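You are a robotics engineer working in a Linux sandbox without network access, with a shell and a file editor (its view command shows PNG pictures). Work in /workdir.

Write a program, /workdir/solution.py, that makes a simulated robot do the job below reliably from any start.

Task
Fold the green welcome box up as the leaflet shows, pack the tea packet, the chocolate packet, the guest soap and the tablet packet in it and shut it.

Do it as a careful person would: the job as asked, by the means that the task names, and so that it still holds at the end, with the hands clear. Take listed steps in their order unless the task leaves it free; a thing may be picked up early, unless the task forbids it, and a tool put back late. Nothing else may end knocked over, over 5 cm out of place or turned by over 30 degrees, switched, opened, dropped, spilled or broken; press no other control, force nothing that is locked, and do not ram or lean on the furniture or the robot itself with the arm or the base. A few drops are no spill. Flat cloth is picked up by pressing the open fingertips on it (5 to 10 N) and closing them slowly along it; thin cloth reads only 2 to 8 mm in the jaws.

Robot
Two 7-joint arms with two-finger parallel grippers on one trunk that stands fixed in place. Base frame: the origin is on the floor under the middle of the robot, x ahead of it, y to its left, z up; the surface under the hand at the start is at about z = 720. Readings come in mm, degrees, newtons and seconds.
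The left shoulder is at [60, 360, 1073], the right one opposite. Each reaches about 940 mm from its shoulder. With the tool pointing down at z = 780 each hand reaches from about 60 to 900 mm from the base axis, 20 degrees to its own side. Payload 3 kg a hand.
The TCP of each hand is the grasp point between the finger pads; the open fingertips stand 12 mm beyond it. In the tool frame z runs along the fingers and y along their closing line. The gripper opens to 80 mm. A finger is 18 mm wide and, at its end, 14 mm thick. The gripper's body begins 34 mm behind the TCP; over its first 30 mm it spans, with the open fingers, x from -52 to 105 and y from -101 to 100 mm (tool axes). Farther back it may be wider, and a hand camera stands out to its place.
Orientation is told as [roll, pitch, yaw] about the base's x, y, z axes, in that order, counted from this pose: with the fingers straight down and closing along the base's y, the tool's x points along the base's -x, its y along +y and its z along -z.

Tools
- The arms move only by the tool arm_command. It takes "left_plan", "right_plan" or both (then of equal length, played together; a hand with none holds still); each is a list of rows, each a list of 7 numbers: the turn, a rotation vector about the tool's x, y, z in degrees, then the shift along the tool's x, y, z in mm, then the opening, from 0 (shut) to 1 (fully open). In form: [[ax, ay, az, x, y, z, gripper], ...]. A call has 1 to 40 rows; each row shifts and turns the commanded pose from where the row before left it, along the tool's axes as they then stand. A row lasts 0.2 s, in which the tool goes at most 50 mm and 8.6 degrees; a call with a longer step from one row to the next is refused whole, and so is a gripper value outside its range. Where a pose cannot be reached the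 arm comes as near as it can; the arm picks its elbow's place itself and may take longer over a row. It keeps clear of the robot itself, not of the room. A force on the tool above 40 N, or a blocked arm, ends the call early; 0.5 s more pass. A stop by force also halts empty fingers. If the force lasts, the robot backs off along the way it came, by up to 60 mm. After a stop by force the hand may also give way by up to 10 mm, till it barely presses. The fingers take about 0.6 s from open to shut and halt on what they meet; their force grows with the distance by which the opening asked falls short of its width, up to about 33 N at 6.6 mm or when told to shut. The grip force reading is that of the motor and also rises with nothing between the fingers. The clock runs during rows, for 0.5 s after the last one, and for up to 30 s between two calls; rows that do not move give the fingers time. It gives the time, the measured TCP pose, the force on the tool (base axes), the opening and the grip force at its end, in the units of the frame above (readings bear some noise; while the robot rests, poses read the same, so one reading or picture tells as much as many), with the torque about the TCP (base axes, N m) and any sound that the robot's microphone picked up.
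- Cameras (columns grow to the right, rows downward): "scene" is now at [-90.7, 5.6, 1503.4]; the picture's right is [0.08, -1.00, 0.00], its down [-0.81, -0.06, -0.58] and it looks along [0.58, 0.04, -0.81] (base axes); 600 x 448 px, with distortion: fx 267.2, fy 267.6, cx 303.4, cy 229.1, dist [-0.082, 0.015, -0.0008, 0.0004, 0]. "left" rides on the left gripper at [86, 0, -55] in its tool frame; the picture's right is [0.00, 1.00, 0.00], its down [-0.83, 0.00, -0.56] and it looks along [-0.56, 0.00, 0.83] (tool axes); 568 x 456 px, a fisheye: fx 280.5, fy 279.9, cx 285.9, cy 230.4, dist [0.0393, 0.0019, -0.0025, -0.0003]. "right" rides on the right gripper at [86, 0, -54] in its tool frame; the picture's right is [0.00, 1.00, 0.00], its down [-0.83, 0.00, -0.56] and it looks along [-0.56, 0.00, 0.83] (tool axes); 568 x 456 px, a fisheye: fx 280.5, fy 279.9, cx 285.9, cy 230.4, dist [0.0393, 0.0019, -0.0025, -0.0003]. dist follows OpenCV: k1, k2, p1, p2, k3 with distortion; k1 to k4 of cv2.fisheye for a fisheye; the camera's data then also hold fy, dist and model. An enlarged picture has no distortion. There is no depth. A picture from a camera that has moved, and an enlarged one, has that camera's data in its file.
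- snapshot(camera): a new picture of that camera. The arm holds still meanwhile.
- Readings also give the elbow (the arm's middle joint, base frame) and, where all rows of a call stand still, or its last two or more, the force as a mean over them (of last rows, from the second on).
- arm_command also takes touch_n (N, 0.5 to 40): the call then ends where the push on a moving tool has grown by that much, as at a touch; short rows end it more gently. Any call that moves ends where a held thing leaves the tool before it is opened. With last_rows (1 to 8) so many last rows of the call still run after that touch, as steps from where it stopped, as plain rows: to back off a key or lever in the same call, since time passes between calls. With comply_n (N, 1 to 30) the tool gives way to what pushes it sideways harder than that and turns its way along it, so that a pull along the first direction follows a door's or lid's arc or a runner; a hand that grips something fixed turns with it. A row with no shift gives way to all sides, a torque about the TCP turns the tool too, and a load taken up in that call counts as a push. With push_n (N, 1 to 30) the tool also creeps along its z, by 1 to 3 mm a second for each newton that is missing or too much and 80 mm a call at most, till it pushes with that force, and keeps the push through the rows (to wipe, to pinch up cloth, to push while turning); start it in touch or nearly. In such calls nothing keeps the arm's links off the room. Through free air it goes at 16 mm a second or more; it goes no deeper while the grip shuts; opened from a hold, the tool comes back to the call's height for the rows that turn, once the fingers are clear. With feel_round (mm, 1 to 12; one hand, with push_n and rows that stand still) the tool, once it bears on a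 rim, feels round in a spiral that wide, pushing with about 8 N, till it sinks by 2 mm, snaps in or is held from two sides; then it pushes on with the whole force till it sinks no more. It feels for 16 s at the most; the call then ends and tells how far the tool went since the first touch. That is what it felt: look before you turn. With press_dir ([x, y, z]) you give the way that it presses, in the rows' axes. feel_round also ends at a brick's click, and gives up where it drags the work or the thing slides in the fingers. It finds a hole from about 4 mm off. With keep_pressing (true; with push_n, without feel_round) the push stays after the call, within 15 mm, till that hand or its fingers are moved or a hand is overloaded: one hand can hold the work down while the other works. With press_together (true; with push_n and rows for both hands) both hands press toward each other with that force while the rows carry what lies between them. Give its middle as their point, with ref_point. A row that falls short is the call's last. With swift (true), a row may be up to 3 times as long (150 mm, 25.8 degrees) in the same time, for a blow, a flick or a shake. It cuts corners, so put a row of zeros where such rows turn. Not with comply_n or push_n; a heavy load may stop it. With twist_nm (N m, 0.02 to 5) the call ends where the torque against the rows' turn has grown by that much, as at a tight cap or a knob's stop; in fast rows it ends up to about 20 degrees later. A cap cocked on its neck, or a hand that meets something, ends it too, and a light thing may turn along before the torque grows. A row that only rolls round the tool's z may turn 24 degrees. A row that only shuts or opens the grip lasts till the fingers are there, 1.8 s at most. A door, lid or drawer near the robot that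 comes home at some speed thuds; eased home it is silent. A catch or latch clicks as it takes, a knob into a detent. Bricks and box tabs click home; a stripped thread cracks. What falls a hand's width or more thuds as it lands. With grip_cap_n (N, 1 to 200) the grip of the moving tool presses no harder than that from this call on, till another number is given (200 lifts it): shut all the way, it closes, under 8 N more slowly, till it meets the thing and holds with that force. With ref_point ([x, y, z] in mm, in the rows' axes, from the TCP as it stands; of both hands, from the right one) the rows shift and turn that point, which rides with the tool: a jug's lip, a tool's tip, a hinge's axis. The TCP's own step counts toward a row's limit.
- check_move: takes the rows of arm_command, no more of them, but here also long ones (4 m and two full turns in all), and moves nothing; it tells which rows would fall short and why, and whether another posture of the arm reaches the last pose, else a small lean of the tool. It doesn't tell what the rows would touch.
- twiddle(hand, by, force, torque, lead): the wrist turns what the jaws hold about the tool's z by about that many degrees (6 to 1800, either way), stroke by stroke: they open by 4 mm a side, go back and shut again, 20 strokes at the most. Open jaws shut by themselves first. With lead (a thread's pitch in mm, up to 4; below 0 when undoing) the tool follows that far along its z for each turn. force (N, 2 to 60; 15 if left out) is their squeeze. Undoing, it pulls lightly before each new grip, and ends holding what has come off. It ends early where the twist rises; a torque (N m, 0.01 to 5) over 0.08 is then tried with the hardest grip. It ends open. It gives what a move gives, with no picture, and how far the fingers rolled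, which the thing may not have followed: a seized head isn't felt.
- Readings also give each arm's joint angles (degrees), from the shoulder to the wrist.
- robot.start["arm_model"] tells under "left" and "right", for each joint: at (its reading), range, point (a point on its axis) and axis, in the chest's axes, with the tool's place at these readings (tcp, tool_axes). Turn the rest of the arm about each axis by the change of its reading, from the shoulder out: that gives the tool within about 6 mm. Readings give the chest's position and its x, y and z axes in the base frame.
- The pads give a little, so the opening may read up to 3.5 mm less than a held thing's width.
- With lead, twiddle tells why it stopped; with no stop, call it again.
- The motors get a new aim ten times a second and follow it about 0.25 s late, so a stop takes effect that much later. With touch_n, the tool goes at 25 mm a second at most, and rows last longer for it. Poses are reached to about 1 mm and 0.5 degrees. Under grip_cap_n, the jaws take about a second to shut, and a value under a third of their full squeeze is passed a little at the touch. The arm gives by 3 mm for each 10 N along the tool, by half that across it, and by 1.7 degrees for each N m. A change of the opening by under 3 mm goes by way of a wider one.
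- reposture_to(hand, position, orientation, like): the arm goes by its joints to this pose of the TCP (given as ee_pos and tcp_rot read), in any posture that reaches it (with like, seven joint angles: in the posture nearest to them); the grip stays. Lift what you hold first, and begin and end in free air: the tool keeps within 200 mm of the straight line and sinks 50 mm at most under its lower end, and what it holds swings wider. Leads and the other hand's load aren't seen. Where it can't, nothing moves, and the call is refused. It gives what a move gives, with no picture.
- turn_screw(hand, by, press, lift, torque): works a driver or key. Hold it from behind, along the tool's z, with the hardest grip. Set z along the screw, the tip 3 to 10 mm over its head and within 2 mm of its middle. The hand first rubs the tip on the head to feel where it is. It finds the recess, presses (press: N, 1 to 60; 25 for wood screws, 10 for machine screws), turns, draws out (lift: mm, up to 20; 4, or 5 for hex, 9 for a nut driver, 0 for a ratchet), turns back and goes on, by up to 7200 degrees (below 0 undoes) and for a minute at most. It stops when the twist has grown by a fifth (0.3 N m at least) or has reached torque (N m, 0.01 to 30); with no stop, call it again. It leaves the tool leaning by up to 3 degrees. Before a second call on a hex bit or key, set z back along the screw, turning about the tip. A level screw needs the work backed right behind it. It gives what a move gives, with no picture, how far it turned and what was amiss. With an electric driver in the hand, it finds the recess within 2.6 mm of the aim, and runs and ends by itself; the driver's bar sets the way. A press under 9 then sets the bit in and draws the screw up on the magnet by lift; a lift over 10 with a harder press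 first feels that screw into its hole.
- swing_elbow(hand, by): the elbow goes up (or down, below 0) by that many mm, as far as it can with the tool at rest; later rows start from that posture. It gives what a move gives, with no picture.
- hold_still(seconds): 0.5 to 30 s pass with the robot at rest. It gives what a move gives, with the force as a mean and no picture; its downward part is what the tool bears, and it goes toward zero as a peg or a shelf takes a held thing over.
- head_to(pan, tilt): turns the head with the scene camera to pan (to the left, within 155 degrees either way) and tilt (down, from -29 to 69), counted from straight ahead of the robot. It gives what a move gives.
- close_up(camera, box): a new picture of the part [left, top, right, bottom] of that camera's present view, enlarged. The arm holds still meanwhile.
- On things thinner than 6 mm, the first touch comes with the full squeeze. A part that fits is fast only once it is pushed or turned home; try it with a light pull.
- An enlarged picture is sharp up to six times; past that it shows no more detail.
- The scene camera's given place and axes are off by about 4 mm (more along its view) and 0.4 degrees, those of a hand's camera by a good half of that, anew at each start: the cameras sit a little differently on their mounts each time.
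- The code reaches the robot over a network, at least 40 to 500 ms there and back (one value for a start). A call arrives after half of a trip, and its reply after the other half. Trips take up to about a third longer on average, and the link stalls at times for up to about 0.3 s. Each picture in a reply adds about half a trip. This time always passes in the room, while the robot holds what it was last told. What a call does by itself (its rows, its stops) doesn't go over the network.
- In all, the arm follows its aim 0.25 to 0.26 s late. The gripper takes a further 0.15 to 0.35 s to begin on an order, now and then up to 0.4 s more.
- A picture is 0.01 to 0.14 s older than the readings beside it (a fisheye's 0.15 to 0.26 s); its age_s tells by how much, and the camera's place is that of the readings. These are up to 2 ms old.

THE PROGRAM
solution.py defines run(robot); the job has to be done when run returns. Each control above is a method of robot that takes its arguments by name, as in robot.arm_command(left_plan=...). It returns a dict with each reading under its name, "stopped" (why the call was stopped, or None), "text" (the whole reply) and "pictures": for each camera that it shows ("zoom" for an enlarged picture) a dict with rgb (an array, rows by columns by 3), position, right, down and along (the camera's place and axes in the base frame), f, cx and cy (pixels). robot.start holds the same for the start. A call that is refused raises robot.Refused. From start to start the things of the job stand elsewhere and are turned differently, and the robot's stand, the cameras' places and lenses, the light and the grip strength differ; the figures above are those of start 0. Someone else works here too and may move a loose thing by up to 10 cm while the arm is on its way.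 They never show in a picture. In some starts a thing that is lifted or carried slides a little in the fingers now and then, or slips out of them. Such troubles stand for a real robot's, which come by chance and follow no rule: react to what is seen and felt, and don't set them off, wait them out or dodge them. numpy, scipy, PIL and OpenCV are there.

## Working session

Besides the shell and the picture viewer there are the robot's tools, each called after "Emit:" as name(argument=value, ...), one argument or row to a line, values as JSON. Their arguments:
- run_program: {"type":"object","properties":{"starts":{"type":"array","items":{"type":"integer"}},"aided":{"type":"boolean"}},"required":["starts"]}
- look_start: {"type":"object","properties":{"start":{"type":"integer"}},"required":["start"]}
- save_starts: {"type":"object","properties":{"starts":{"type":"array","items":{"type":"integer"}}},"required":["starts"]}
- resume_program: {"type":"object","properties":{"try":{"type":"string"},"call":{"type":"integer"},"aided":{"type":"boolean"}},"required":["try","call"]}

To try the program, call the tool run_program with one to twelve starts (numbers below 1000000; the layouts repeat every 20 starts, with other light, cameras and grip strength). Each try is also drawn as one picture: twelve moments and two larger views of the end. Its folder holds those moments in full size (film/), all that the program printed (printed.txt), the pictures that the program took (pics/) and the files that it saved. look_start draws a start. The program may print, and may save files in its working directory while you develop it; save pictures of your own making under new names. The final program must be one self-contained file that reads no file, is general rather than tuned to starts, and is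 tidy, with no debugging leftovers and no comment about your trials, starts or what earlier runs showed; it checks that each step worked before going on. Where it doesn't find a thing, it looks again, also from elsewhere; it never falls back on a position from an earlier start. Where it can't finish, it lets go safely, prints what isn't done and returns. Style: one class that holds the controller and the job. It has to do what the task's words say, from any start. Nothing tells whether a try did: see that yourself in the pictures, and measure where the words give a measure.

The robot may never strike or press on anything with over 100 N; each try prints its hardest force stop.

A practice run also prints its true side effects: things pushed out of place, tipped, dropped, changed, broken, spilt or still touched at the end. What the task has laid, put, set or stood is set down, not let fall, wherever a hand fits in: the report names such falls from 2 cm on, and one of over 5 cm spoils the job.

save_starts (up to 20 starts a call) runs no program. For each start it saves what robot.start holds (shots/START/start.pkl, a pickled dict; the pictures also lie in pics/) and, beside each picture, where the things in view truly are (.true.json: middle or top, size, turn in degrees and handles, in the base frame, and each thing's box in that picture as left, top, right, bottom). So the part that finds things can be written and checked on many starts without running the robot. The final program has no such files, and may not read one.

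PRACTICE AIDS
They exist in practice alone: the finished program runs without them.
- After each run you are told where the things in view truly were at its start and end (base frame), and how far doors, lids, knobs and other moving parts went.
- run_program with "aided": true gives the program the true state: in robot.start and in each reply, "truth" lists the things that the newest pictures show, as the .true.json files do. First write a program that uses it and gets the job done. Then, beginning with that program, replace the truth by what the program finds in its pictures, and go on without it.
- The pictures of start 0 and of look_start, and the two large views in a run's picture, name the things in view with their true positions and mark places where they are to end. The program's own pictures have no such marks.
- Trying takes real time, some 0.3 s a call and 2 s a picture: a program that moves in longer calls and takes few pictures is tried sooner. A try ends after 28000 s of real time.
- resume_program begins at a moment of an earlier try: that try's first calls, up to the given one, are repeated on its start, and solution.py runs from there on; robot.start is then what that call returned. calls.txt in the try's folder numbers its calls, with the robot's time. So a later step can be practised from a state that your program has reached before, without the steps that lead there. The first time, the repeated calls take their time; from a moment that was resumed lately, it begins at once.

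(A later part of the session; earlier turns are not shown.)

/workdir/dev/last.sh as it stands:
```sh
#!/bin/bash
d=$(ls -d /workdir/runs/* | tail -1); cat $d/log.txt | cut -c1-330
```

```bash
cd /workdir/dev; ./last.sh
```

```text
t307.3 swing r [407.8 -49.1 755.9] err[ 0.6 -0.3 -1.4] 0.2d F[-0.4 -0.7 -0.6] g3.0 
t310.4 slide r [408.1 -82.8 758. ] err[0.1 1.4 0.3] 0.3d F[-0.1  0.8  0.3] g9.3 
   t311.4 bawa:70 frwa:80 lefrea:76 leouwa:41 lewato:8 ribaea:76 rifrea:77 (469.0, -5.0, 721.0, -89.0, 0)
repost left [20.1, -3.6, -0.9, 135.4, 0.0, 47.9, 19.2] [ 0.4 -0.5  0.4]
   t320.1 bawa:91 frwa:80 lefrea:76 li:3 ribaea:76 rifrea:77 (467.0, -4.0, 722.0, -89.0, 1)
t322.7 land r [408.4 -84.7 755. ] err[0. 0. 0.] 0.0d F[-0.9 -0.3 -0.3] g6.9 stopped in row 3 (right hand): F changed by as much as was asked; the 
   t322.7 bawa:91 frwa:83 lefrea:77 li:3 ribaea:76 rifrea:77 (465.0, -4.0, 722.0, -87.0, 0)
[0.02, -0.01, 0.0]
t324.5 press r [407.8 -83.  749.4] err[0. 0. 0.] 0.0d F[-2.2 -0.8  4.4] g5.7 
   t324.5 bawa:90 frwa:90 lefrea:85 li:4 ribaea:77 rifrea:76 (463.0, -5.0, 722.0, -89.0, 0)
[-0.11, -0.59, 0.03]
   t326.3 bawa:90 frwa:90 lefrea:85 li:1 ribaea:77 rifrea:76 (463.0, -5.0, 721.0, -89.0, 0)
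   t329.1 bawa:90 frwa:90 lebaea:86 lefrea:85 li:1 ribaea:78 rifrea:76 (463.0, -5.0, 721.0, -89.0, 0)
repost left [40.5, 14.7, -24.2, 147.7, 65.2, 28.0, -43.5] [ 0.2  0.1 -0.1]
t340.2 W5 l [465.8 116.5 823.4] err[ 0.8 -0.6 -0.6] 0.3d F[0.3 4.2 1.4] g52.2 
   t340.2 frwa:90 lebaea:90 lefrea:90 leinwa:8 leouwa:90 lewato:16 ribaea:78 rifrea:76 (463.0, -5.0, 722.0, -90.0, 0)
t342.5 W7 l [467.4  89.9 808.4] err[2.4 0.6 4.4] 1.5d F[1.4 7.1 9.3] g52.5 
   t342.5 frwa:92 lebaea:94 lefrea:90 leinwa:13 leliwi:32 leouwa:90 lewato:40 ribaea:77 rifrea:76 (474.0, -17.0, 721.0, -98.0, 0)
t343.9 W8 l [466.6  79.5 799.9] err[1.6 0.  4.7] 1.3d F[-0.8  5.4 11.5] g48.8 
   t343.9 frwa:92 lebaea:98 lefrea:90 leinwa:12 leliwi:47 leouwa:90 lewato:56 ribaea:77 rifrea:76 (476.0, -18.0, 721.0, -99.0, 0)
t346.1 W9 l [469.   80.5 795. ] err[ 4.   3.1 13.7] 3.5d F[-4.8 13.3 30.2] g51.3 
   t346.1 frwa:92 lebaea:98 lefrea:90 leinwa:18 leliwi:47 leouwa:89 lewato:61 ribaea:76 rifrea:76 (476.0, -18.0, 721.0, -100.0, 0)
t347.7 W10 l [465.1  73.3 772.7] err[ 0.1 -4.2  2.8] 0.4d F[-1.1 -1.8  8.3] g46.5 
   t347.7 bawa:63 frwa:92 lebaea:90 lefrea:90 leinwa:94 leliwi:22 leouwa:89 lewato:33 ribaea:76 rifrea:76 (475.0, -17.0, 721.0, -99.0, 0)
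t349.6 W11 l [465.6  72.6 771.5] err[ 0.6 -7.4  9.9] 1.6d F[-1.8 -8.6 21.2] g38.5 
   t349.6 bawa:63 frwa:91 lebaea:89 lefrea:90 leinwa:103 leliwi:22 leouwa:89 lewato:28 ribaea:76 rifrea:76 (475.0, -13.0, 721.0, -98.0, 0)
t350.9 W12 l [465.5  72.3 770.3] err[  0.5 -12.3  14.2] 2.1d F[ -8.1 -13.8  32.5] g35.3 
   t350.9 bawa:63 frwa:91 lebaea:90 lefrea:90 leinwa:109 leliwi:22 leouwa:90 lewato:25 ribaea:76 rifrea:76 (475.0, -13.0, 721.0, -98.0, 0)
t351.9 W14 l [466.3  73.1 771.9] err[0. 0. 0.] 0.0d F[-0.9  2.7  2.7] g35.8 stopped in row 2 (left hand): F passed its limit at 42 N (the readings
   t351.9 bawa:63 frwa:88 lebaea:90 lefrea:90 leinwa:107 leliwi:22 leouwa:89 lewato:25 ribaea:76 rifrea:76 (476.0, -12.0, 722.0, -97.0, 0)
t352.7 shut l [466.3  73.1 772. ] err[0.  0.  0.1] 0.0d F[-1.8  3.7  3.8] g35.6 
   t352.7 bawa:63 frwa:88 lebaea:90 lefrea:90 leinwa:108 leliwi:22 leouwa:90 lewato:24 ribaea:76 rifrea:76 (476.0, -12.0, 722.0, -97.0, 0)
   t354.6 bawa:64 frwa:88 lebaea:89 lefrea:89 leinwa:102 leliwi:22 leouwa:89 lewato:26 ribaea:76 rifrea:76 (476.0, -10.0, 721.0, -97.0, 0)
   t356.1 frwa:88 lebaea:74 lefrea:85 leinwa:61 leliwi:22 leouwa:51 lewato:31 ribaea:76 rifrea:76 riouwa:4 (473.0, -8.0, 729.0, -96.0, 4)
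```

```bash
cd /workdir; ls; ls dev; cat dev/lib.py; cat dev/common.py
```

```text
__pycache__
all.png
dev
pics
runs
shots
solution.py
start0
common.py
e1.py
e10.py
e11.py
e12.py
e13.py
e14.py
e15.py
e16.py
e17.py
e18.py
e19.py
e2.py
e20.py
e21.py
e22.py
e23.py
e24.py
e25.py
e26.py
e27.py
e28.py
e29.py
e3.py
e30.py
e31.py
e32.py
e33.py
e34.py
e35.py
e4.py
e5.py
e6.py
e7.py
e8.py
e9.py
geo.py
geom.py
kin.py
last.sh
lib.py
mk.sh
poses.npy
rect.npy
rect.py
sheet.py
steps.py
t1.py
t2.py
t3.py
t4.py
t5.py
t6.py
t7.py
t8.py
import numpy as np, pickle, cv2
from PIL import Image
from scipy.spatial.transform import Rotation as Rot, Slerp
np.set_printoptions(precision=1,suppress=True,linewidth=200)
_log=open('log.txt','w') if __name__!='lib' else None
_print=print
def print(*a):
    _print(*a,file=_log,flush=True)
R0=np.diag([-1.,1,-1])
def rx(a): return Rot.from_euler('x',a,degrees=True).as_matrix()
def ry(a): return Rot.from_euler('y',a,degrees=True).as_matrix()
def rz(a): return Rot.from_euler('z',a,degrees=True).as_matrix()
def rpy(r,p,y): return rz(y)@ry(p)@rx(r)@R0
def A(*a): return np.array(a,float)
L,Rr='left','right'
class Bot:
    def __init__(s,robot):
        s.r=robot; s.last=robot.start; s.cmd={}; s.g={}; s.n=0; s.k=0; s.truth={}
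        for h in (L,Rr):
            s.sync(h); s.g[h]=min(1,max(0,s.last[h+'_grip_width']/80))
            if s.g[h]<.02: s.g[h]=0
        s.note(robot.start)
    def note(s,r):
        if 'left_ee_pos' in r: s.last=r
        s.k+=1
        for t in r.get('truth',[]) or []: s.truth[t['name'].replace('green welcome box ','')]=dict(t,t=s.k)
        return r
    def meas(s,h): return np.array(s.last[h+'_ee_pos'],float), rpy(*s.last[h+'_tcp_rot'])
    def sync(s,h): s.cmd[h]=s.meas(h)
    def F(s,h): return np.array(s.last[h+'_force'])
    def move(s,paths,v=40,w=8,log=None,**kw):
        """paths: hand -> list of (p,R,g); all lists equally long; v mm per row"""
        rows={h:[] for h in paths}; cur={h:s.cmd[h]+(s.g[h],) for h in paths}; poses={h:[] for h in paths}
        for k in range(max(len(p) for p in paths.values())):
            n=1; tg={}
            for h in paths:
                p,R,g=paths[h][min(k,len(paths[h])-1)]
                p0,Ra,g0=cur[h]
                p=p0 if p is None else np.array(p,float); R=Ra if R is None else R; g=g0 if g is None else g
                tg[h]=(p,R,g)
                n=max(n,int(np.ceil(np.linalg.norm(p-p0)/v-1e-6)),int(np.ceil(np.degrees(Rot.from_matrix(Ra.T@R).magnitude())/w-1e-6)))
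            for h in paths:
                p0,Ra,g0=cur[h]; p,R,g=tg[h]; rv=Rot.from_matrix(Ra.T@R).as_rotvec()/n
                Rk=Ra
                for i in range(n):
                    rows[h].append([float(x) for x in (*np.degrees(rv),*(Rk.T@(p-p0)/n),g0+(g-g0)*(i+1)/n)])
                    rows[h][-1][6]=min(1.,max(0.,rows[h][-1][6]))
                    Rk=Rk@Rot.from_rotvec(rv).as_matrix(); poses[h].append((p0+(p-p0)*(i+1)/n,Rk))
                cur[h]=tg[h]
        N=len(next(iter(rows.values())))
        for i in range(0,N,40):
            r=s.note(s.r.arm_command(**{h+'_plan':rows[h][i:i+40] for h in paths},**kw))
            for h in paths:
                j=min(N,i+40)-1; s.cmd[h]=poses[h][j]; s.g[h]=rows[h][j][6]
            if r['stopped'] or 'push_n' in kw or 'comply_n' in kw:
                for h in paths: s.sync(h)
            if r['stopped']: break
        extra=[l for l in r['text'].split('\n') if l and not l.startswith(('stops so','t:','left_','right_','chest','head pan','left joints','right joints'))]
        if log is not None or extra or r['stopped']:
            print('t%.1f'%r['t'],log or '',*[f"{h[0]} {s.meas(h)[0]} err{s.meas(h)[0]-s.cmd[h][0]} {np.degrees(Rot.from_matrix(s.cmd[h][1].T@s.meas(h)[1]).magnitude()):.1f}d F{s.F(h)} g{r[h+'_grip_width']}" for h in paths],(r['stopped'] or '')[:90].replace('the force on the tool','F'),*[e[:200] for e in extra if e!=r['stopped']])
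        return r
    def go(s,h,p=None,R=None,g=None,**kw): return s.move({h:[(p,R,g)]},**kw)
    def by(s,h,d,**kw): return s.go(h,s.cmd[h][0]+np.array(d,float),**kw)
    def keep(s,r,key,name):
        s.n+=1; p=r['pictures'][key]
        pickle.dump(dict(p,truth=r.get('truth')),open(f'{s.n:02d}_{name}.pkl','wb')); Image.fromarray(p['rgb']).save(f'{s.n:02d}_{name}.png'); return p
    def snap(s,cam,name): return s.keep(s.note(s.r.snapshot(camera=cam)),cam,name)
    def zoom(s,cam,box,name): return s.keep(s.note(s.r.close_up(camera=cam,box=[int(b) for b in box])),'zoom',name)
    def angles(s,*names):
        print('   t%.1f'%s.last['t'],' '.join(''.join(w[:2] for w in k.split())+':%.0f'%t['now'] for k,t in sorted(s.truth.items()) if 'now' in t and t['t']==s.k and (abs(t['now'])>1.3 or k in names)), *[(*t['centre'],t['yaw'],t['tilt']) for k,t in s.truth.items() if k=='green welcome box' and t['t']==s.k])
def project(c,P):
    P=np.atleast_2d(P)-c['position']; x=P@c['right']; y=P@c['down']; z=P@c['along']
    m=c.get('model')
    if m=='fisheye':
        r=np.hypot(x,y); th=np.arctan2(r,z); k=c['dist']; d=th*(1+k[0]*th**2+k[1]*th**4+k[2]*th**6+k[3]*th**8)/np.maximum(r,1e-9); x,y=x*d,y*d
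    else:
        x,y=x/z,y/z
        if m=='radial':
            k1,k2,p1,p2,k3=c['dist']; r2=x*x+y*y; d=1+k1*r2+k2*r2**2+k3*r2**3
            x,y=x*d+2*p1*x*y+p2*(r2+2*x*x),y*d+p1*(r2+2*y*y)+2*p2*x*y
    return np.c_[c['f']*x+c['cx'],c.get('fy',c['f'])*y+c['cy']]
def lookat(campos,target,up=(0,0,1)):
    """tool pose whose camera stands at campos and looks at target"""
    al=np.array(target,float)-campos; al/=np.linalg.norm(al)
    dn=np.array(up,float); dn=dn-al*(dn@al); dn/=np.linalg.norm(dn); rt=np.cross(dn,al)
    C=np.array([[0,1,0],[-.8269,0,-.5625],[-.5625,0,.8269]]).T
    R=np.c_[rt,dn,al]@C.T; R=Rot.from_matrix(R).as_matrix()
    return np.array(campos,float)-R@A(86,0,-55),R

class Box:
    def __init__(s,x,y,yaw): s.o=A(x,y,720); s.R=rz(yaw); s.yaw=yaw
    def P(s,u,v,z): return s.o+s.R@A(u,v,z)
    def T(s,yaw=0,roll=0,pitch=0): return s.R@ry(pitch)@rx(roll)@rz(yaw)@R0
    def pose(s,tip,R,off=(0,0,12)): return s.P(*tip)-R@np.array(off,float),R
def zoomat(b,P,half,name,cam='scene'):
    if not hasattr(b,'scene'): b.scene=b.r.start['pictures'].get('scene') or b.r.snapshot(camera='scene')['pictures']['scene']
    c=b.scene
    q=project(c,P)[0]; return b.zoom(cam,[q[0]-half,q[1]-half*.75,q[0]+half,q[1]+half*.75],name)
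def truebox(b):
    g=[t for k,t in b.truth.items() if 'axis' in t and k in('left outer wall','right outer wall') and t['t']==b.k]
    t=b.truth['green welcome box']; yaw=t['yaw']+90
    return Box(t['centre'][0],t['centre'][1],yaw)
def still(b,h,n=4,log='still'):
    b.move({h:[(None,None,None)]*n}); r=b.last
    print(log,'L',A(*r.get('left_mean force',[0])),'R',A(*r.get('right_mean force',[0])),b.meas(h)[0],'err',b.meas(h)[0]-b.cmd[h][0],'g',r[h+'_grip_width'])
import numpy as np
import time
S=(None,None,None)
sin=lambda a:np.sin(np.radians(a)); cos=lambda a:np.cos(np.radians(a))
def steps(a,b,d): return np.linspace(a,b,int(np.ceil(abs(b-a)/d))+1)[1:]
def hold(b,h,B,tip,T,off,n=22,g=1,want=(0,0)):
    b.move({h:[B.pose((tip[0],tip[1],7),T,off)+(g,)]})
    b.by(h,[0,0,-12],v=2,touch_n=3); a=T[:,2]
    F=B.R@A(*want,0)+A(0,0,-n); d=F+(F@a)*a; d/=np.linalg.norm(d); pd=list(T.T@d)
    b.move({h:[S]*3},push_n=float(F@d),keep_pressing=True,log='press',press_dir=pd)
    for k in range(2):
        e=(F+b.F(h))*A(1,1,0)
        if np.linalg.norm(e)<2.5: break
        b.move({h:[(b.cmd[h][0]+e/7,None,None),S,S]},v=.5,push_n=float(F@d),keep_pressing=True,log='trim',press_dir=pd)
def joints(b): print('   J',b.last['left_joint angles'],b.last['right_joint angles'])
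def rowsfor(start,poses):
    p0,Ra=start[:2]; out=[]
    for q in poses:
        p,R=q[:2]; g=q[2] if len(q)>2 and q[2] is not None else 1
        out.append([float(x) for x in (*np.degrees(Rot.from_matrix(Ra.T@R).as_rotvec()),*(Ra.T@(p-p0)),g)]); p0,Ra=p,R
    return out
def check(b,paths):
    return b.r.check_move(**{h+'_plan':rowsfor(b.cmd[h],paths[h]) for h in paths})
def press(b,h,B,n=22,want=(-4,0)):
    b.sync(h); T=b.cmd[h][1]; a=T[:,2]
    F=B.R@A(*want,0)+A(0,0,-n); d=F+(F@a)*a; d/=np.linalg.norm(d); pd=list(T.T@d)
    b.move({h:[S]*3},push_n=float(F@d),keep_pressing=True,log='press',press_dir=pd)
def Rv(ax,a): return Rot.from_rotvec(np.radians(a)*np.array(ax,float)).as_matrix()
def edge_lift(b,P,B,e,n,T0,side,N,h1,path,between=None,W=44,bias=2.5,end=-2):
    """e: edge point (u,v) midway between fingers; n inward unit (u,v); side: +-1, lateral side of corner 1 along t=z x n; path: [(inward,height)] of the edge"""
    n=B.R@A(*n,0); t=np.cross([0,0,1.],n)*side; up=A(0,0,1); hw=W/2+14
    sx=np.sign(n@T0[:,0]); sy=np.sign(t@T0[:,1]); c1=A(9*sx,hw*sy,12); c2=A(9*sx,-hw*sy,12)
    E=B.P(*e,0); g=W/80
    def R(roll,yaw): return Rv(np.cross(t,n),yaw)@Rv(np.cross(t,up),roll)@Rv(np.cross(up,n),1)@T0
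    def pose(c,p,roll,yaw): Q=R(roll,yaw); return (p-Q@c,Q,g)
    p1=E+hw*t-4*n
    b.move({P:[pose(c1,p1+25*up,-1.5,bias)]}); b.sync(P); b.move({P:[pose(c1,p1+3*up,-1.5,bias),S]},v=10); b.sync(P)
    b.by(P,[0,0,-8],v=.8,touch_n=1.5)
    if between: between()
    b.by(P,2*n+.3*up,v=1); pd=list(b.cmd[P][1].T@n)
    b.move({P:[S]*5},push_n=N,press_dir=pd,log='push'); b.angles()
    p1=b.cmd[P][0]+b.cmd[P][1]@c1; print('corner1',B.R.T@(p1-B.o)); rho=np.degrees(np.arcsin((h1-1.5)/(2*hw)))
    hs=[q[1] for q in path]; ins=[q[0] for q in path]; d1=np.interp(h1,hs,ins)
    w=[pose(c1,p1+up*h1*s+n*d1*s*s,-1.5+(rho+1.5)*s,bias) for s in steps(0,1,.25)]
    b.move({P:w},push_n=N,press_dir=pd,log='lift1',v=3); b.angles(); p1=b.cmd[P][0]+b.cmd[P][1]@c1
    w=[pose(c1,p1,rho,end+2)]; p2=w[-1][0]+w[-1][1]@c2
    w.append(pose(c2,p2,rho,end))
    b.move({P:w},push_n=N,press_dir=pd,log='hand',w=2); b.angles()
    p2=b.cmd[P][0]+b.cmd[P][1]@c2; print('corner2',B.R.T@(p2-B.o),b.F(Rr))
    return p2,lambda p,roll=rho,yaw=end:pose(c2,p,roll,yaw),rho
def chain(a,rel,ls):
    th=np.cumsum([a]+list(rel)); return A(sum(l*cos(x) for l,x in zip(ls,th)),sum(l*sin(x) for l,x in zip(ls,th))),th[-1]
def mp(B,sg,tip,lu=0,lv=0,yaw=0,off=(0,0,12),g=None):
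    R=B.R@ry(lu)@rx(-sg*lv)@rz(sg*yaw)@R0
    return B.pose((tip[0],sg*tip[1],tip[2]),R,(off[0],sg*off[1],off[2]))+(g,)
def side_pt(a,b,c,r):
    (s,z),th=chain(a,(b,c),(59.1,6.75,r)); return 98.3+s+1.5*sin(th),1.5+z-1.5*cos(th)
def side_tip(a,b,c,ov,lv,L=55):
    if a+b+c>=90-lv: return side_pt(a,b,c,L-ov)
    v,z=side_pt(a,b,c,L); return v-ov*sin(lv),z-ov*cos(lv)
def roll_path(B,sg,a0=40):
    out=[]
    for a,b,c,r,lv in [(a0-8,0,0,43,20),(a0+10,4,4,43,20),(65,8,8,43,20),(80,10,10,43,20),(92,12,12,43,20),(92,30,15,43,20),(92,45,18,47,20)]:
        out.append(mp(B,sg,(0,*side_tip(a,b,c,55-r,lv)),0,lv,0,(0,-26-14,12),52/80))
    for b,c,r,lv in [(60,20,39,20),(70,30,41,17),(80,40,42,10),(88,50,42,3),(90,65,41,0),(90,78,40,0),(90,90,40,0)]:
        v,z=side_pt(90,b,c,r); w=(99.8-v)/cos(lv)
        out.append(mp(B,sg,(0,v,z),0,lv,0,(0,-w/2,12),w/80))
    return out
def repost(b,h,pose,like):
    e=Rot.from_matrix(pose[1]@R0.T).as_euler('xyz',degrees=True)
    r=b.note(b.r.reposture_to(hand=h,position=[float(x) for x in pose[0]],orientation=[float(x) for x in e],like=[float(x) for x in like])); b.sync(h)
    print('repost',h,r[h+'_joint angles'],b.meas(h)[0]-pose[0])
```

```bash
cd /workdir/dev; cat steps.py; cat e35.py; cat geom.py; cat mk.sh last.sh
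```

```text
BACK_EAR=[(76,190,45,0,35,-75),(76,136,30,0,35,-75),(52,140,28,0,30,-74),(38,136,31,0,29,-67),(26,126,32,0,27,-56),(18,113,32,0,23,-44),(15,97,32,-1,20,-32),(17,82,32,-4,17,-20),(25,66,35,-8,20,-8)]
FRONT_EAR=[(-85,175,50,-18,30,20),(-82,131,28,-18,30,20),(-62.6,129.6,31.7,-15,30,18.5),(-50.7,124.8,34.5,-11,30,16.5),(-41,116,36.7,-7,30,13),(-31,105,38,-3,30,5),(-20,93,38,0,30,0),(-19,80,37.6,0,30,0),(-26,67,36.3,0,30,0)]
HAND={1:L,-1:Rr}
def fork(B,sg,u,v,z,lu,lv,yaw): return mp(B,sg,(u,v,z),lu,lv,yaw,(0,40,12),1)
def pinch_pose(B,sg,a,r,g,v=45): return mp(B,sg,(-56.5-r*cos(a),v,1.5+r*sin(a)),a-90,10,-90,g=g)
def unpress(b,h,dz=10):
    z=b.meas(h)[0][2]+dz
    for k in range(3):
        b.sync(h); r=b.go(h,A(*b.meas(h)[0][:2],z),v=3)
        if not r['stopped']: break
    b.sync(h)
def side_hold(b,B,sg):
    h=HAND[sg]; p=mp(B,sg,(0,190,80),0,20,-90,(9,0,12),1)
    repost(b,h,p,[10,35,15,145,-50,0,-30])
    hold(b,h,B,(0,sg*190),p[1],(9,0,12),n=24)
def ears(b,B,sg):
    h=HAND[sg]; F=lambda w:fork(B,sg,*w)
    b.go(h,g=1); repost(b,h,F((76,215,90,0,35,-75)),[50,22,-36,142,79,47,-132])
    r=b.move({h:[F(w) for w in BACK_EAR]},v=14,log='be'); b.note(b.r.hold_still(seconds=3)); b.angles(); joints(b)
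    b.move({h:[F(w) for w in BACK_EAR[:-5:-1]]+[F((26,150,50,0,27,-56)),F((10,180,110,0,27,-30)),F((-85,180,90,-18,30,20))]},v=25,log='out'); b.angles(); b.sync(h); joints(b)
    r=b.move({h:[F(w) for w in FRONT_EAR]},v=14,log='fe'); b.note(b.r.hold_still(seconds=3)); b.angles(); joints(b)
    b.move({h:[F(w) for w in FRONT_EAR[:-4:-1]]+[F((-22,120,42,0,30,0)),F((-22,150,110,0,20,0))]},v=25,log='out'); b.angles(); b.sync(h)
def front_pinch(b,B,sg,a=70):
    h=HAND[sg]; b.go(h,g=.5); repost(b,h,pinch_pose(B,sg,a,95,.5),[-15,22,47,147,-70,12,5])
    b.move({h:[pinch_pose(B,sg,a,24,.5),S]},v=15); b.sync(h);b.move({h:[pinch_pose(B,sg,a,24,.5),S]},v=15); b.go(h,g=0,log='pinch'); b.angles()
def side_lift(b,B,sg,N=5,h1=15,top=92):
    P,H=HAND[sg],HAND[-sg]; nm='left' if sg>0 else 'right'
    repost(b,P,mp(B,sg,(0,245,110),0,0,-90),[-20,30,35,145,-50,20,-30])
    ls=(59.1,6.75,55); ed=lambda a:chain(a,A(.8,.8)*min(a,14),ls)[0]
    aa=np.arange(0,30.1,1.); path=[(120.85-ed(a)[0],ed(a)[1]) for a in aa]
    p2,pose,rho=edge_lift(b,P,B,(-11,sg*219.2),(0,-sg),B.T(-90*sg),sg,N,h1,path,between=lambda:press(b,H,B,14,(0,0)),W=22,bias=8,end=2)
    c2=A(-9,-25,12); q=B.R.T@(p2-B.o)*A(1,sg,1); ov=17-q[2]
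    al0=np.degrees(np.arctan2(15.5,q[1]-98.3)); r0=np.hypot(15.5,q[1]-98.3); print(q,al0,r0)
    def pt(al):
        r=r0-np.interp(al,[al0,25],[0,3]); lu=np.interp(al,[25,60],[rho,22])
        return mp(B,sg,(q[0],98.3+r*cos(al),1.5+r*sin(al)-ov),-lu,0,-92,c2)
    a0=al0
    for a in (25,45,70,top):
        r=b.move({P:[pt(t) for t in steps(a0,a,3)]},v=12,log=f'to{a}'); b.angles(); a0=a
        if r['stopped'] or b.truth[nm+' outer wall']['now']<4: return
    b.note(b.r.hold_still(seconds=3)); b.angles()
    b.move({P:[pt(t) for t in steps(top,45,8)]},v=25,log='back'); b.angles(); b.by(P,[10,30*sg,30]); b.angles(); joints(b)
def swing_front(b,B,sg,a,n=14):
    h=HAND[sg]; b.move({h:[S]*3},push_n=3,press_dir=list(b.cmd[h][1].T@A(0,0,-1)))
    b.move({h:[pinch_pose(B,sg,a,24,0),S]},v=3,w=4,log='swing'); b.sync(h); b.move({h:[pinch_pose(B,sg,a,24,0),S]},v=3,w=4); press(b,h,B,n,(0,0)); b.angles()
def run(robot):
    b=Bot(robot); B=Box(465,-1.7,0); sg=1; P=L; H=Rr
    b.move({H:[S]*3},push_n=3,press_dir=list(b.cmd[H][1].T@A(0,0,-1)))
    b.move({H:[pinch_pose(B,-1,88,24,0),S]},v=3,w=4,log='swing'); b.sync(H)
    brace=lambda z,pitch,g:mp(B,-1,(-57,80,z),pitch,12,-90,g=g)
    b.go(H,g=.12); b.move({H:[brace(26,0,.12),S]},v=8,log='slide'); b.sync(H); b.move({H:[brace(26,0,.12),S]},v=8); b.angles()
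    b.go(P,g=0); repost(b,P,mp(B,1,(60,200,260)),[20,15,10,130,0,40,20])
    b.move({P:[mp(B,1,(160,50,260)),mp(B,1,(160,50,190))]}); b.move({P:[mp(B,1,(54,50,195)),S]},v=15); b.angles()
    b.move({H:[brace(24,3,.08)]},v=3,w=3); b.by(H,[0,0,-16],v=1,touch_n=2,log='land'); b.angles(); print(b.last['right_wrist_torque'])
    press(b,H,B,14,(0,0)); b.angles(); print(b.last['right_wrist_torque'])
    b.move({P:[mp(B,1,(100,50,195))]},v=8); b.angles(); b.move({P:[mp(B,1,(110,50,260)),mp(B,1,(0,200,260))]}); b.angles()
    zoomat(b,B.P(0,-60,30),50,'brace')
    if b.truth['back wall']['now']<83: return
    W=roll_path(B,sg,45)
    b.go(P,g=W[0][2]); repost(b,P,(W[0][0]+A(0,15,30),W[0][1]),[39,22,-20,144,76,27,-52])
    b.move({P:W[:1]},v=15); b.sync(P)
    for i,j in ((1,5),(5,7),(7,8),(8,9),(9,10),(10,11),(11,12),(12,14)):
        r=b.move({P:[w for w in W[i:j]]+[S]*2},v=8,log=f'W{j}'); b.angles()
        if r['stopped']: break
    b.go(P,g=0,log='shut'); b.angles()
    b.go(P,g=.5); b.angles(); b.by(P,[0,0,70]); b.angles()
import numpy as np, cv2
from lib import *
def mirror(P,su=1,sv=1): return [(su*u,sv*v) for u,v in P]
def rect(u0,u1,v0,v1): return [(u0,v0),(u1,v0),(u1,v1),(u0,v1)]
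EAR=[(59,95),(59,145.5),(98,145.5),(112,122),(112,95)]
WING=[(118,87),(122,100),(130,111),(140,120),(150,127),(160,133),(163,135),(198,135),(215,87)]
PAN={'front':(None,'u',-56.5,rect(-114.9,-56.5,-95.5,95.5)),'back':(None,'u',56.5,rect(56.5,115.5,-95.5,95.5)),
 'lid':('back','u',115.5,rect(115.5,225,-86,86)),'flap':('lid','u',225,rect(225,277.4,-81,81))}
for n,s in (('L',1),('R',-1)):
    PAN['fe'+n]=('front','v',95*s,mirror(EAR,-1,s)); PAN['be'+n]=('back','v',95*s,mirror(EAR,1,s)); PAN['w'+n]=('lid','v',87*s,mirror(WING,1,s))
    PAN['o'+n]=(None,'v',98.3*s,rect(-56.5,56.5,98.3*s,157.4*s)); PAN['t'+n]=('o'+n,'v',157.4*s,rect(-52.5,52.5,157.4*s,164.15*s)); PAN['i'+n]=('t'+n,'v',164.15*s,rect(-52,52,164.15*s,221*s))
def samp(P,d=2.):
    P=np.array(P,float); out=[]
    for a,b in zip(P,np.roll(P,-1,0)): out+=list(np.linspace(a,b,int(np.linalg.norm(b-a)/d)+2))
    lo,hi=P.min(0),P.max(0)
    out+=[(u,v) for u in np.arange(lo[0],hi[0],4) for v in np.arange(lo[1],hi[1],4) if cv2.pointPolygonTest(P.astype(np.float32),(float(u),float(v)),False)>0]
    return np.c_[np.array(out),np.full(len(out),1.5)]
PTS={k:samp(p[3]) for k,p in PAN.items()}
def frames(ang):
    F={None:(np.eye(3),np.zeros(3))}
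    for k,(par,ax,c,_) in PAN.items():
        a=ang.get(k,0)*np.sign(c); R=ry(-a) if ax=='u' else rx(a); o=A(c,0,1.5) if ax=='u' else A(0,c,1.5)
        Rp,tp=F[par]; F[k]=(Rp@R,Rp@(o-R@o)+tp)
    return F
def parts(w):
    h=w/2; out={'body':(-32,32,-101,101,-100,-34),'block':(-52,-30,-18,18,-100,-44),'cam':(70,105,-15,15,-75,-40),'arm':(30,80,-15,15,-100,-60),'wrist':(-50,50,-50,50,-260,-100)}
    for n,s in (('+',1),('-',-1)):
        out['tip'+n]=(-9,9,*sorted((s*h,s*(h+14))),-6.5,12); out['shank'+n]=(-10.5,10.5,*sorted((s*(h+3),s*(h+24))),-34,-6.5)
    return out
def clear(p,R,g,ang,lim=8,skip=()):
    F=frames(ang); out={}; p=p-A(0,0,720)
    for n,bx in parts(80*g).items():
        lo,hi=A(*bx[0::2]),A(*bx[1::2]); c,e=(lo+hi)/2,(hi-lo)/2
        z=p[2]+R[2]@c-np.abs(R[2])@e
        if z<lim: out[n+'/table']=round(z,1)
        for k,P in PTS.items():
            if k in skip: continue
            q=np.abs((P@F[k][0].T+F[k][1]-p)@R-c)-e; d=(np.linalg.norm(np.maximum(q,0),axis=1)+np.minimum(q.max(1),0)).min()-1.5
            if d<lim: out[n+'/'+k]=round(d,1)
    return {k:float(v) for k,v in out.items()}
def push(p,R,g,ang,k,a0,a1=150):
    """smallest angle >= a0 of panel k at which it is clear of the fingers"""
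    for a in np.arange(a0,a1,1.):
        c=clear(p,R,g,dict(ang,**{k:a}),0,[x for x in PTS if x!=k])
        if not any(x.endswith('/'+k) for x in c): return a
    return a1
#!/bin/bash
cd /workdir/dev; cat lib.py "$@" > ../solution.py; python3 -m py_compile ../solution.py
#!/bin/bash
d=$(ls -d /workdir/runs/* | tail -1); cat $d/log.txt | cut -c1-330
```

```bash
cd /workdir; cat runs/052_start0/log.txt | cut -c1-250; tail -40 runs/052_start0/calls.txt | cut -c1-160; ls runs/052_start0 runs/052_start0/film
```

```text
t307.3 swing r [407.8 -49.1 755.9] err[ 0.6 -0.3 -1.4] 0.2d F[-0.4 -0.7 -0.6] g3.0 
t310.4 slide r [408.1 -82.8 758. ] err[0.1 1.4 0.3] 0.3d F[-0.1  0.8  0.3] g9.3 
   t311.4 bawa:70 frwa:80 lefrea:76 leouwa:41 lewato:8 ribaea:76 rifrea:77 (469.0, -5.0, 721.0, -89.0, 0)
repost left [20.1, -3.6, -0.9, 135.4, 0.0, 47.9, 19.2] [ 0.4 -0.5  0.4]
   t320.1 bawa:91 frwa:80 lefrea:76 li:3 ribaea:76 rifrea:77 (467.0, -4.0, 722.0, -89.0, 1)
t322.7 land r [408.4 -84.7 755. ] err[0. 0. 0.] 0.0d F[-0.9 -0.3 -0.3] g6.9 stopped in row 3 (right hand): F changed by as much as was asked; the 
   t322.7 bawa:91 frwa:83 lefrea:77 li:3 ribaea:76 rifrea:77 (465.0, -4.0, 722.0, -87.0, 0)
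[0.02, -0.01, 0.0]
t324.5 press r [407.8 -83.  749.4] err[0. 0. 0.] 0.0d F[-2.2 -0.8  4.4] g5.7 
   t324.5 bawa:90 frwa:90 lefrea:85 li:4 ribaea:77 rifrea:76 (463.0, -5.0, 722.0, -89.0, 0)
[-0.11, -0.59, 0.03]
   t326.3 bawa:90 frwa:90 lefrea:85 li:1 ribaea:77 rifrea:76 (463.0, -5.0, 721.0, -89.0, 0)
   t329.1 bawa:90 frwa:90 lebaea:86 lefrea:85 li:1 ribaea:78 rifrea:76 (463.0, -5.0, 721.0, -89.0, 0)
repost left [40.5, 14.7, -24.2, 147.7, 65.2, 28.0, -43.5] [ 0.2  0.1 -0.1]
t340.2 W5 l [465.8 116.5 823.4] err[ 0.8 -0.6 -0.6] 0.3d F[0.3 4.2 1.4] g52.2 
   t340.2 frwa:90 lebaea:90 lefrea:90 leinwa:8 leouwa:90 lewato:16 ribaea:78 rifrea:76 (463.0, -5.0, 722.0, -90.0, 0)
t342.5 W7 l [467.4  89.9 808.4] err[2.4 0.6 4.4] 1.5d F[1.4 7.1 9.3] g52.5 
   t342.5 frwa:92 lebaea:94 lefrea:90 leinwa:13 leliwi:32 leouwa:90 lewato:40 ribaea:77 rifrea:76 (474.0, -17.0, 721.0, -98.0, 0)
t343.9 W8 l [466.6  79.5 799.9] err[1.6 0.  4.7] 1.3d F[-0.8  5.4 11.5] g48.8 
   t343.9 frwa:92 lebaea:98 lefrea:90 leinwa:12 leliwi:47 leouwa:90 lewato:56 ribaea:77 rifrea:76 (476.0, -18.0, 721.0, -99.0, 0)
t346.1 W9 l [469.   80.5 795. ] err[ 4.   3.1 13.7] 3.5d F[-4.8 13.3 30.2] g51.3 
   t346.1 frwa:92 lebaea:98 lefrea:90 leinwa:18 leliwi:47 leouwa:89 lewato:61 ribaea:76 rifrea:76 (476.0, -18.0, 721.0, -100.0, 0)
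t347.7 W10 l [465.1  73.3 772.7] err[ 0.1 -4.2  2.8] 0.4d F[-1.1 -1.8  8.3] g46.5 
   t347.7 bawa:63 frwa:92 lebaea:90 lefrea:90 leinwa:94 leliwi:22 leouwa:89 lewato:33 ribaea:76 rifrea:76 (475.0, -17.0, 721.0, -99.0, 0)
t349.6 W11 l [465.6  72.6 771.5] err[ 0.6 -7.4  9.9] 1.6d F[-1.8 -8.6 21.2] g38.5 
   t349.6 bawa:63 frwa:91 lebaea:89 lefrea:90 leinwa:103 leliwi:22 leouwa:89 lewato:28 ribaea:76 rifrea:76 (475.0, -13.0, 721.0, -98.0, 0)
t350.9 W12 l [465.5  72.3 770.3] err[  0.5 -12.3  14.2] 2.1d F[ -8.1 -13.8  32.5] g35.3 
   t350.9 bawa:63 frwa:91 lebaea:90 lefrea:90 leinwa:109 leliwi:22 leouwa:90 lewato:25 ribaea:76 rifrea:76 (475.0, -13.0, 721.0, -98.0, 0)
t351.9 W14 l [466.3  73.1 771.9] err[0. 0. 0.] 0.0d F[-0.9  2.7  2.7] g35.8 stopped in row 2 (left hand): F passed its limit at 42 N (the readings
   t351.9 bawa:63 frwa:88 lebaea:90 lefrea:90 leinwa:107 leliwi:22 leouwa:89 lewato:25 ribaea:76 rifrea:76 (476.0, -12.0, 722.0, -97.0, 0)
t352.7 shut l [466.3  73.1 772. ] err[0.  0.  0.1] 0.0d F[-1.8  3.7  3.8] g35.6 
   t352.7 bawa:63 frwa:88 lebaea:90 lefrea:90 leinwa:108 leliwi:22 leouwa:90 lewato:24 ribaea:76 rifrea:76 (476.0, -12.0, 722.0, -97.0, 0)
   t354.6 bawa:64 frwa:88 lebaea:89 lefrea:89 leinwa:102 leliwi:22 leouwa:89 lewato:26 ribaea:76 rifrea:76 (476.0, -10.0, 721.0, -97.0, 0)
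   t356.1 frwa:88 lebaea:74 lefrea:85 leinwa:61 leliwi:22 leouwa:51 lewato:31 ribaea:76 rifrea:76 riouwa:4 (473.0, -8.0, 729.0, -96.0, 4)
135 286.5 s arm_command
136 288.0 s arm_command
137 289.2 s arm_command
138 291.1 s arm_command
139 293.1 s arm_command
140 295.6 s arm_command
141 297.8 s arm_command
142 301.4 s hold_still
143 303.2 s arm_command
144 304.3 s arm_command
145 305.5 s arm_command
146 307.3 s arm_command
147 308.6 s arm_command
148 310.4 s arm_command
149 311.4 s arm_command
150 312.7 s arm_command
151 315.4 s reposture_to
152 317.6 s arm_command
153 320.1 s arm_command
154 321.5 s arm_command
155 322.7 s arm_command
156 324.5 s arm_command
157 326.3 s arm_command
158 329.1 s arm_command
159 329.3 s snapshot
160 329.5 s close_up
161 331.8 s arm_command
162 334.1 s reposture_to
163 335.6 s arm_command
164 340.2 s arm_command
165 342.5 s arm_command
166 343.9 s arm_command
167 346.1 s arm_command
168 347.7 s arm_command
169 349.6 s arm_command
170 350.9 s arm_command
171 351.9 s arm_command
172 352.7 s arm_command
173 354.6 s arm_command
174 356.1 s arm_command
runs/052_start0:
01_brace.pkl
01_brace.png
calls.txt
film
film.png
log.txt
pics
printed.txt
solution.py

runs/052_start0/film:
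00_303s.png
01_303s.png
02_320s.png
03_320s.png
04_320s.png
05_329s.png
06_329s.png
07_348s.png
08_348s.png
09_348s.png
10_356s.png
11_356s.png
```

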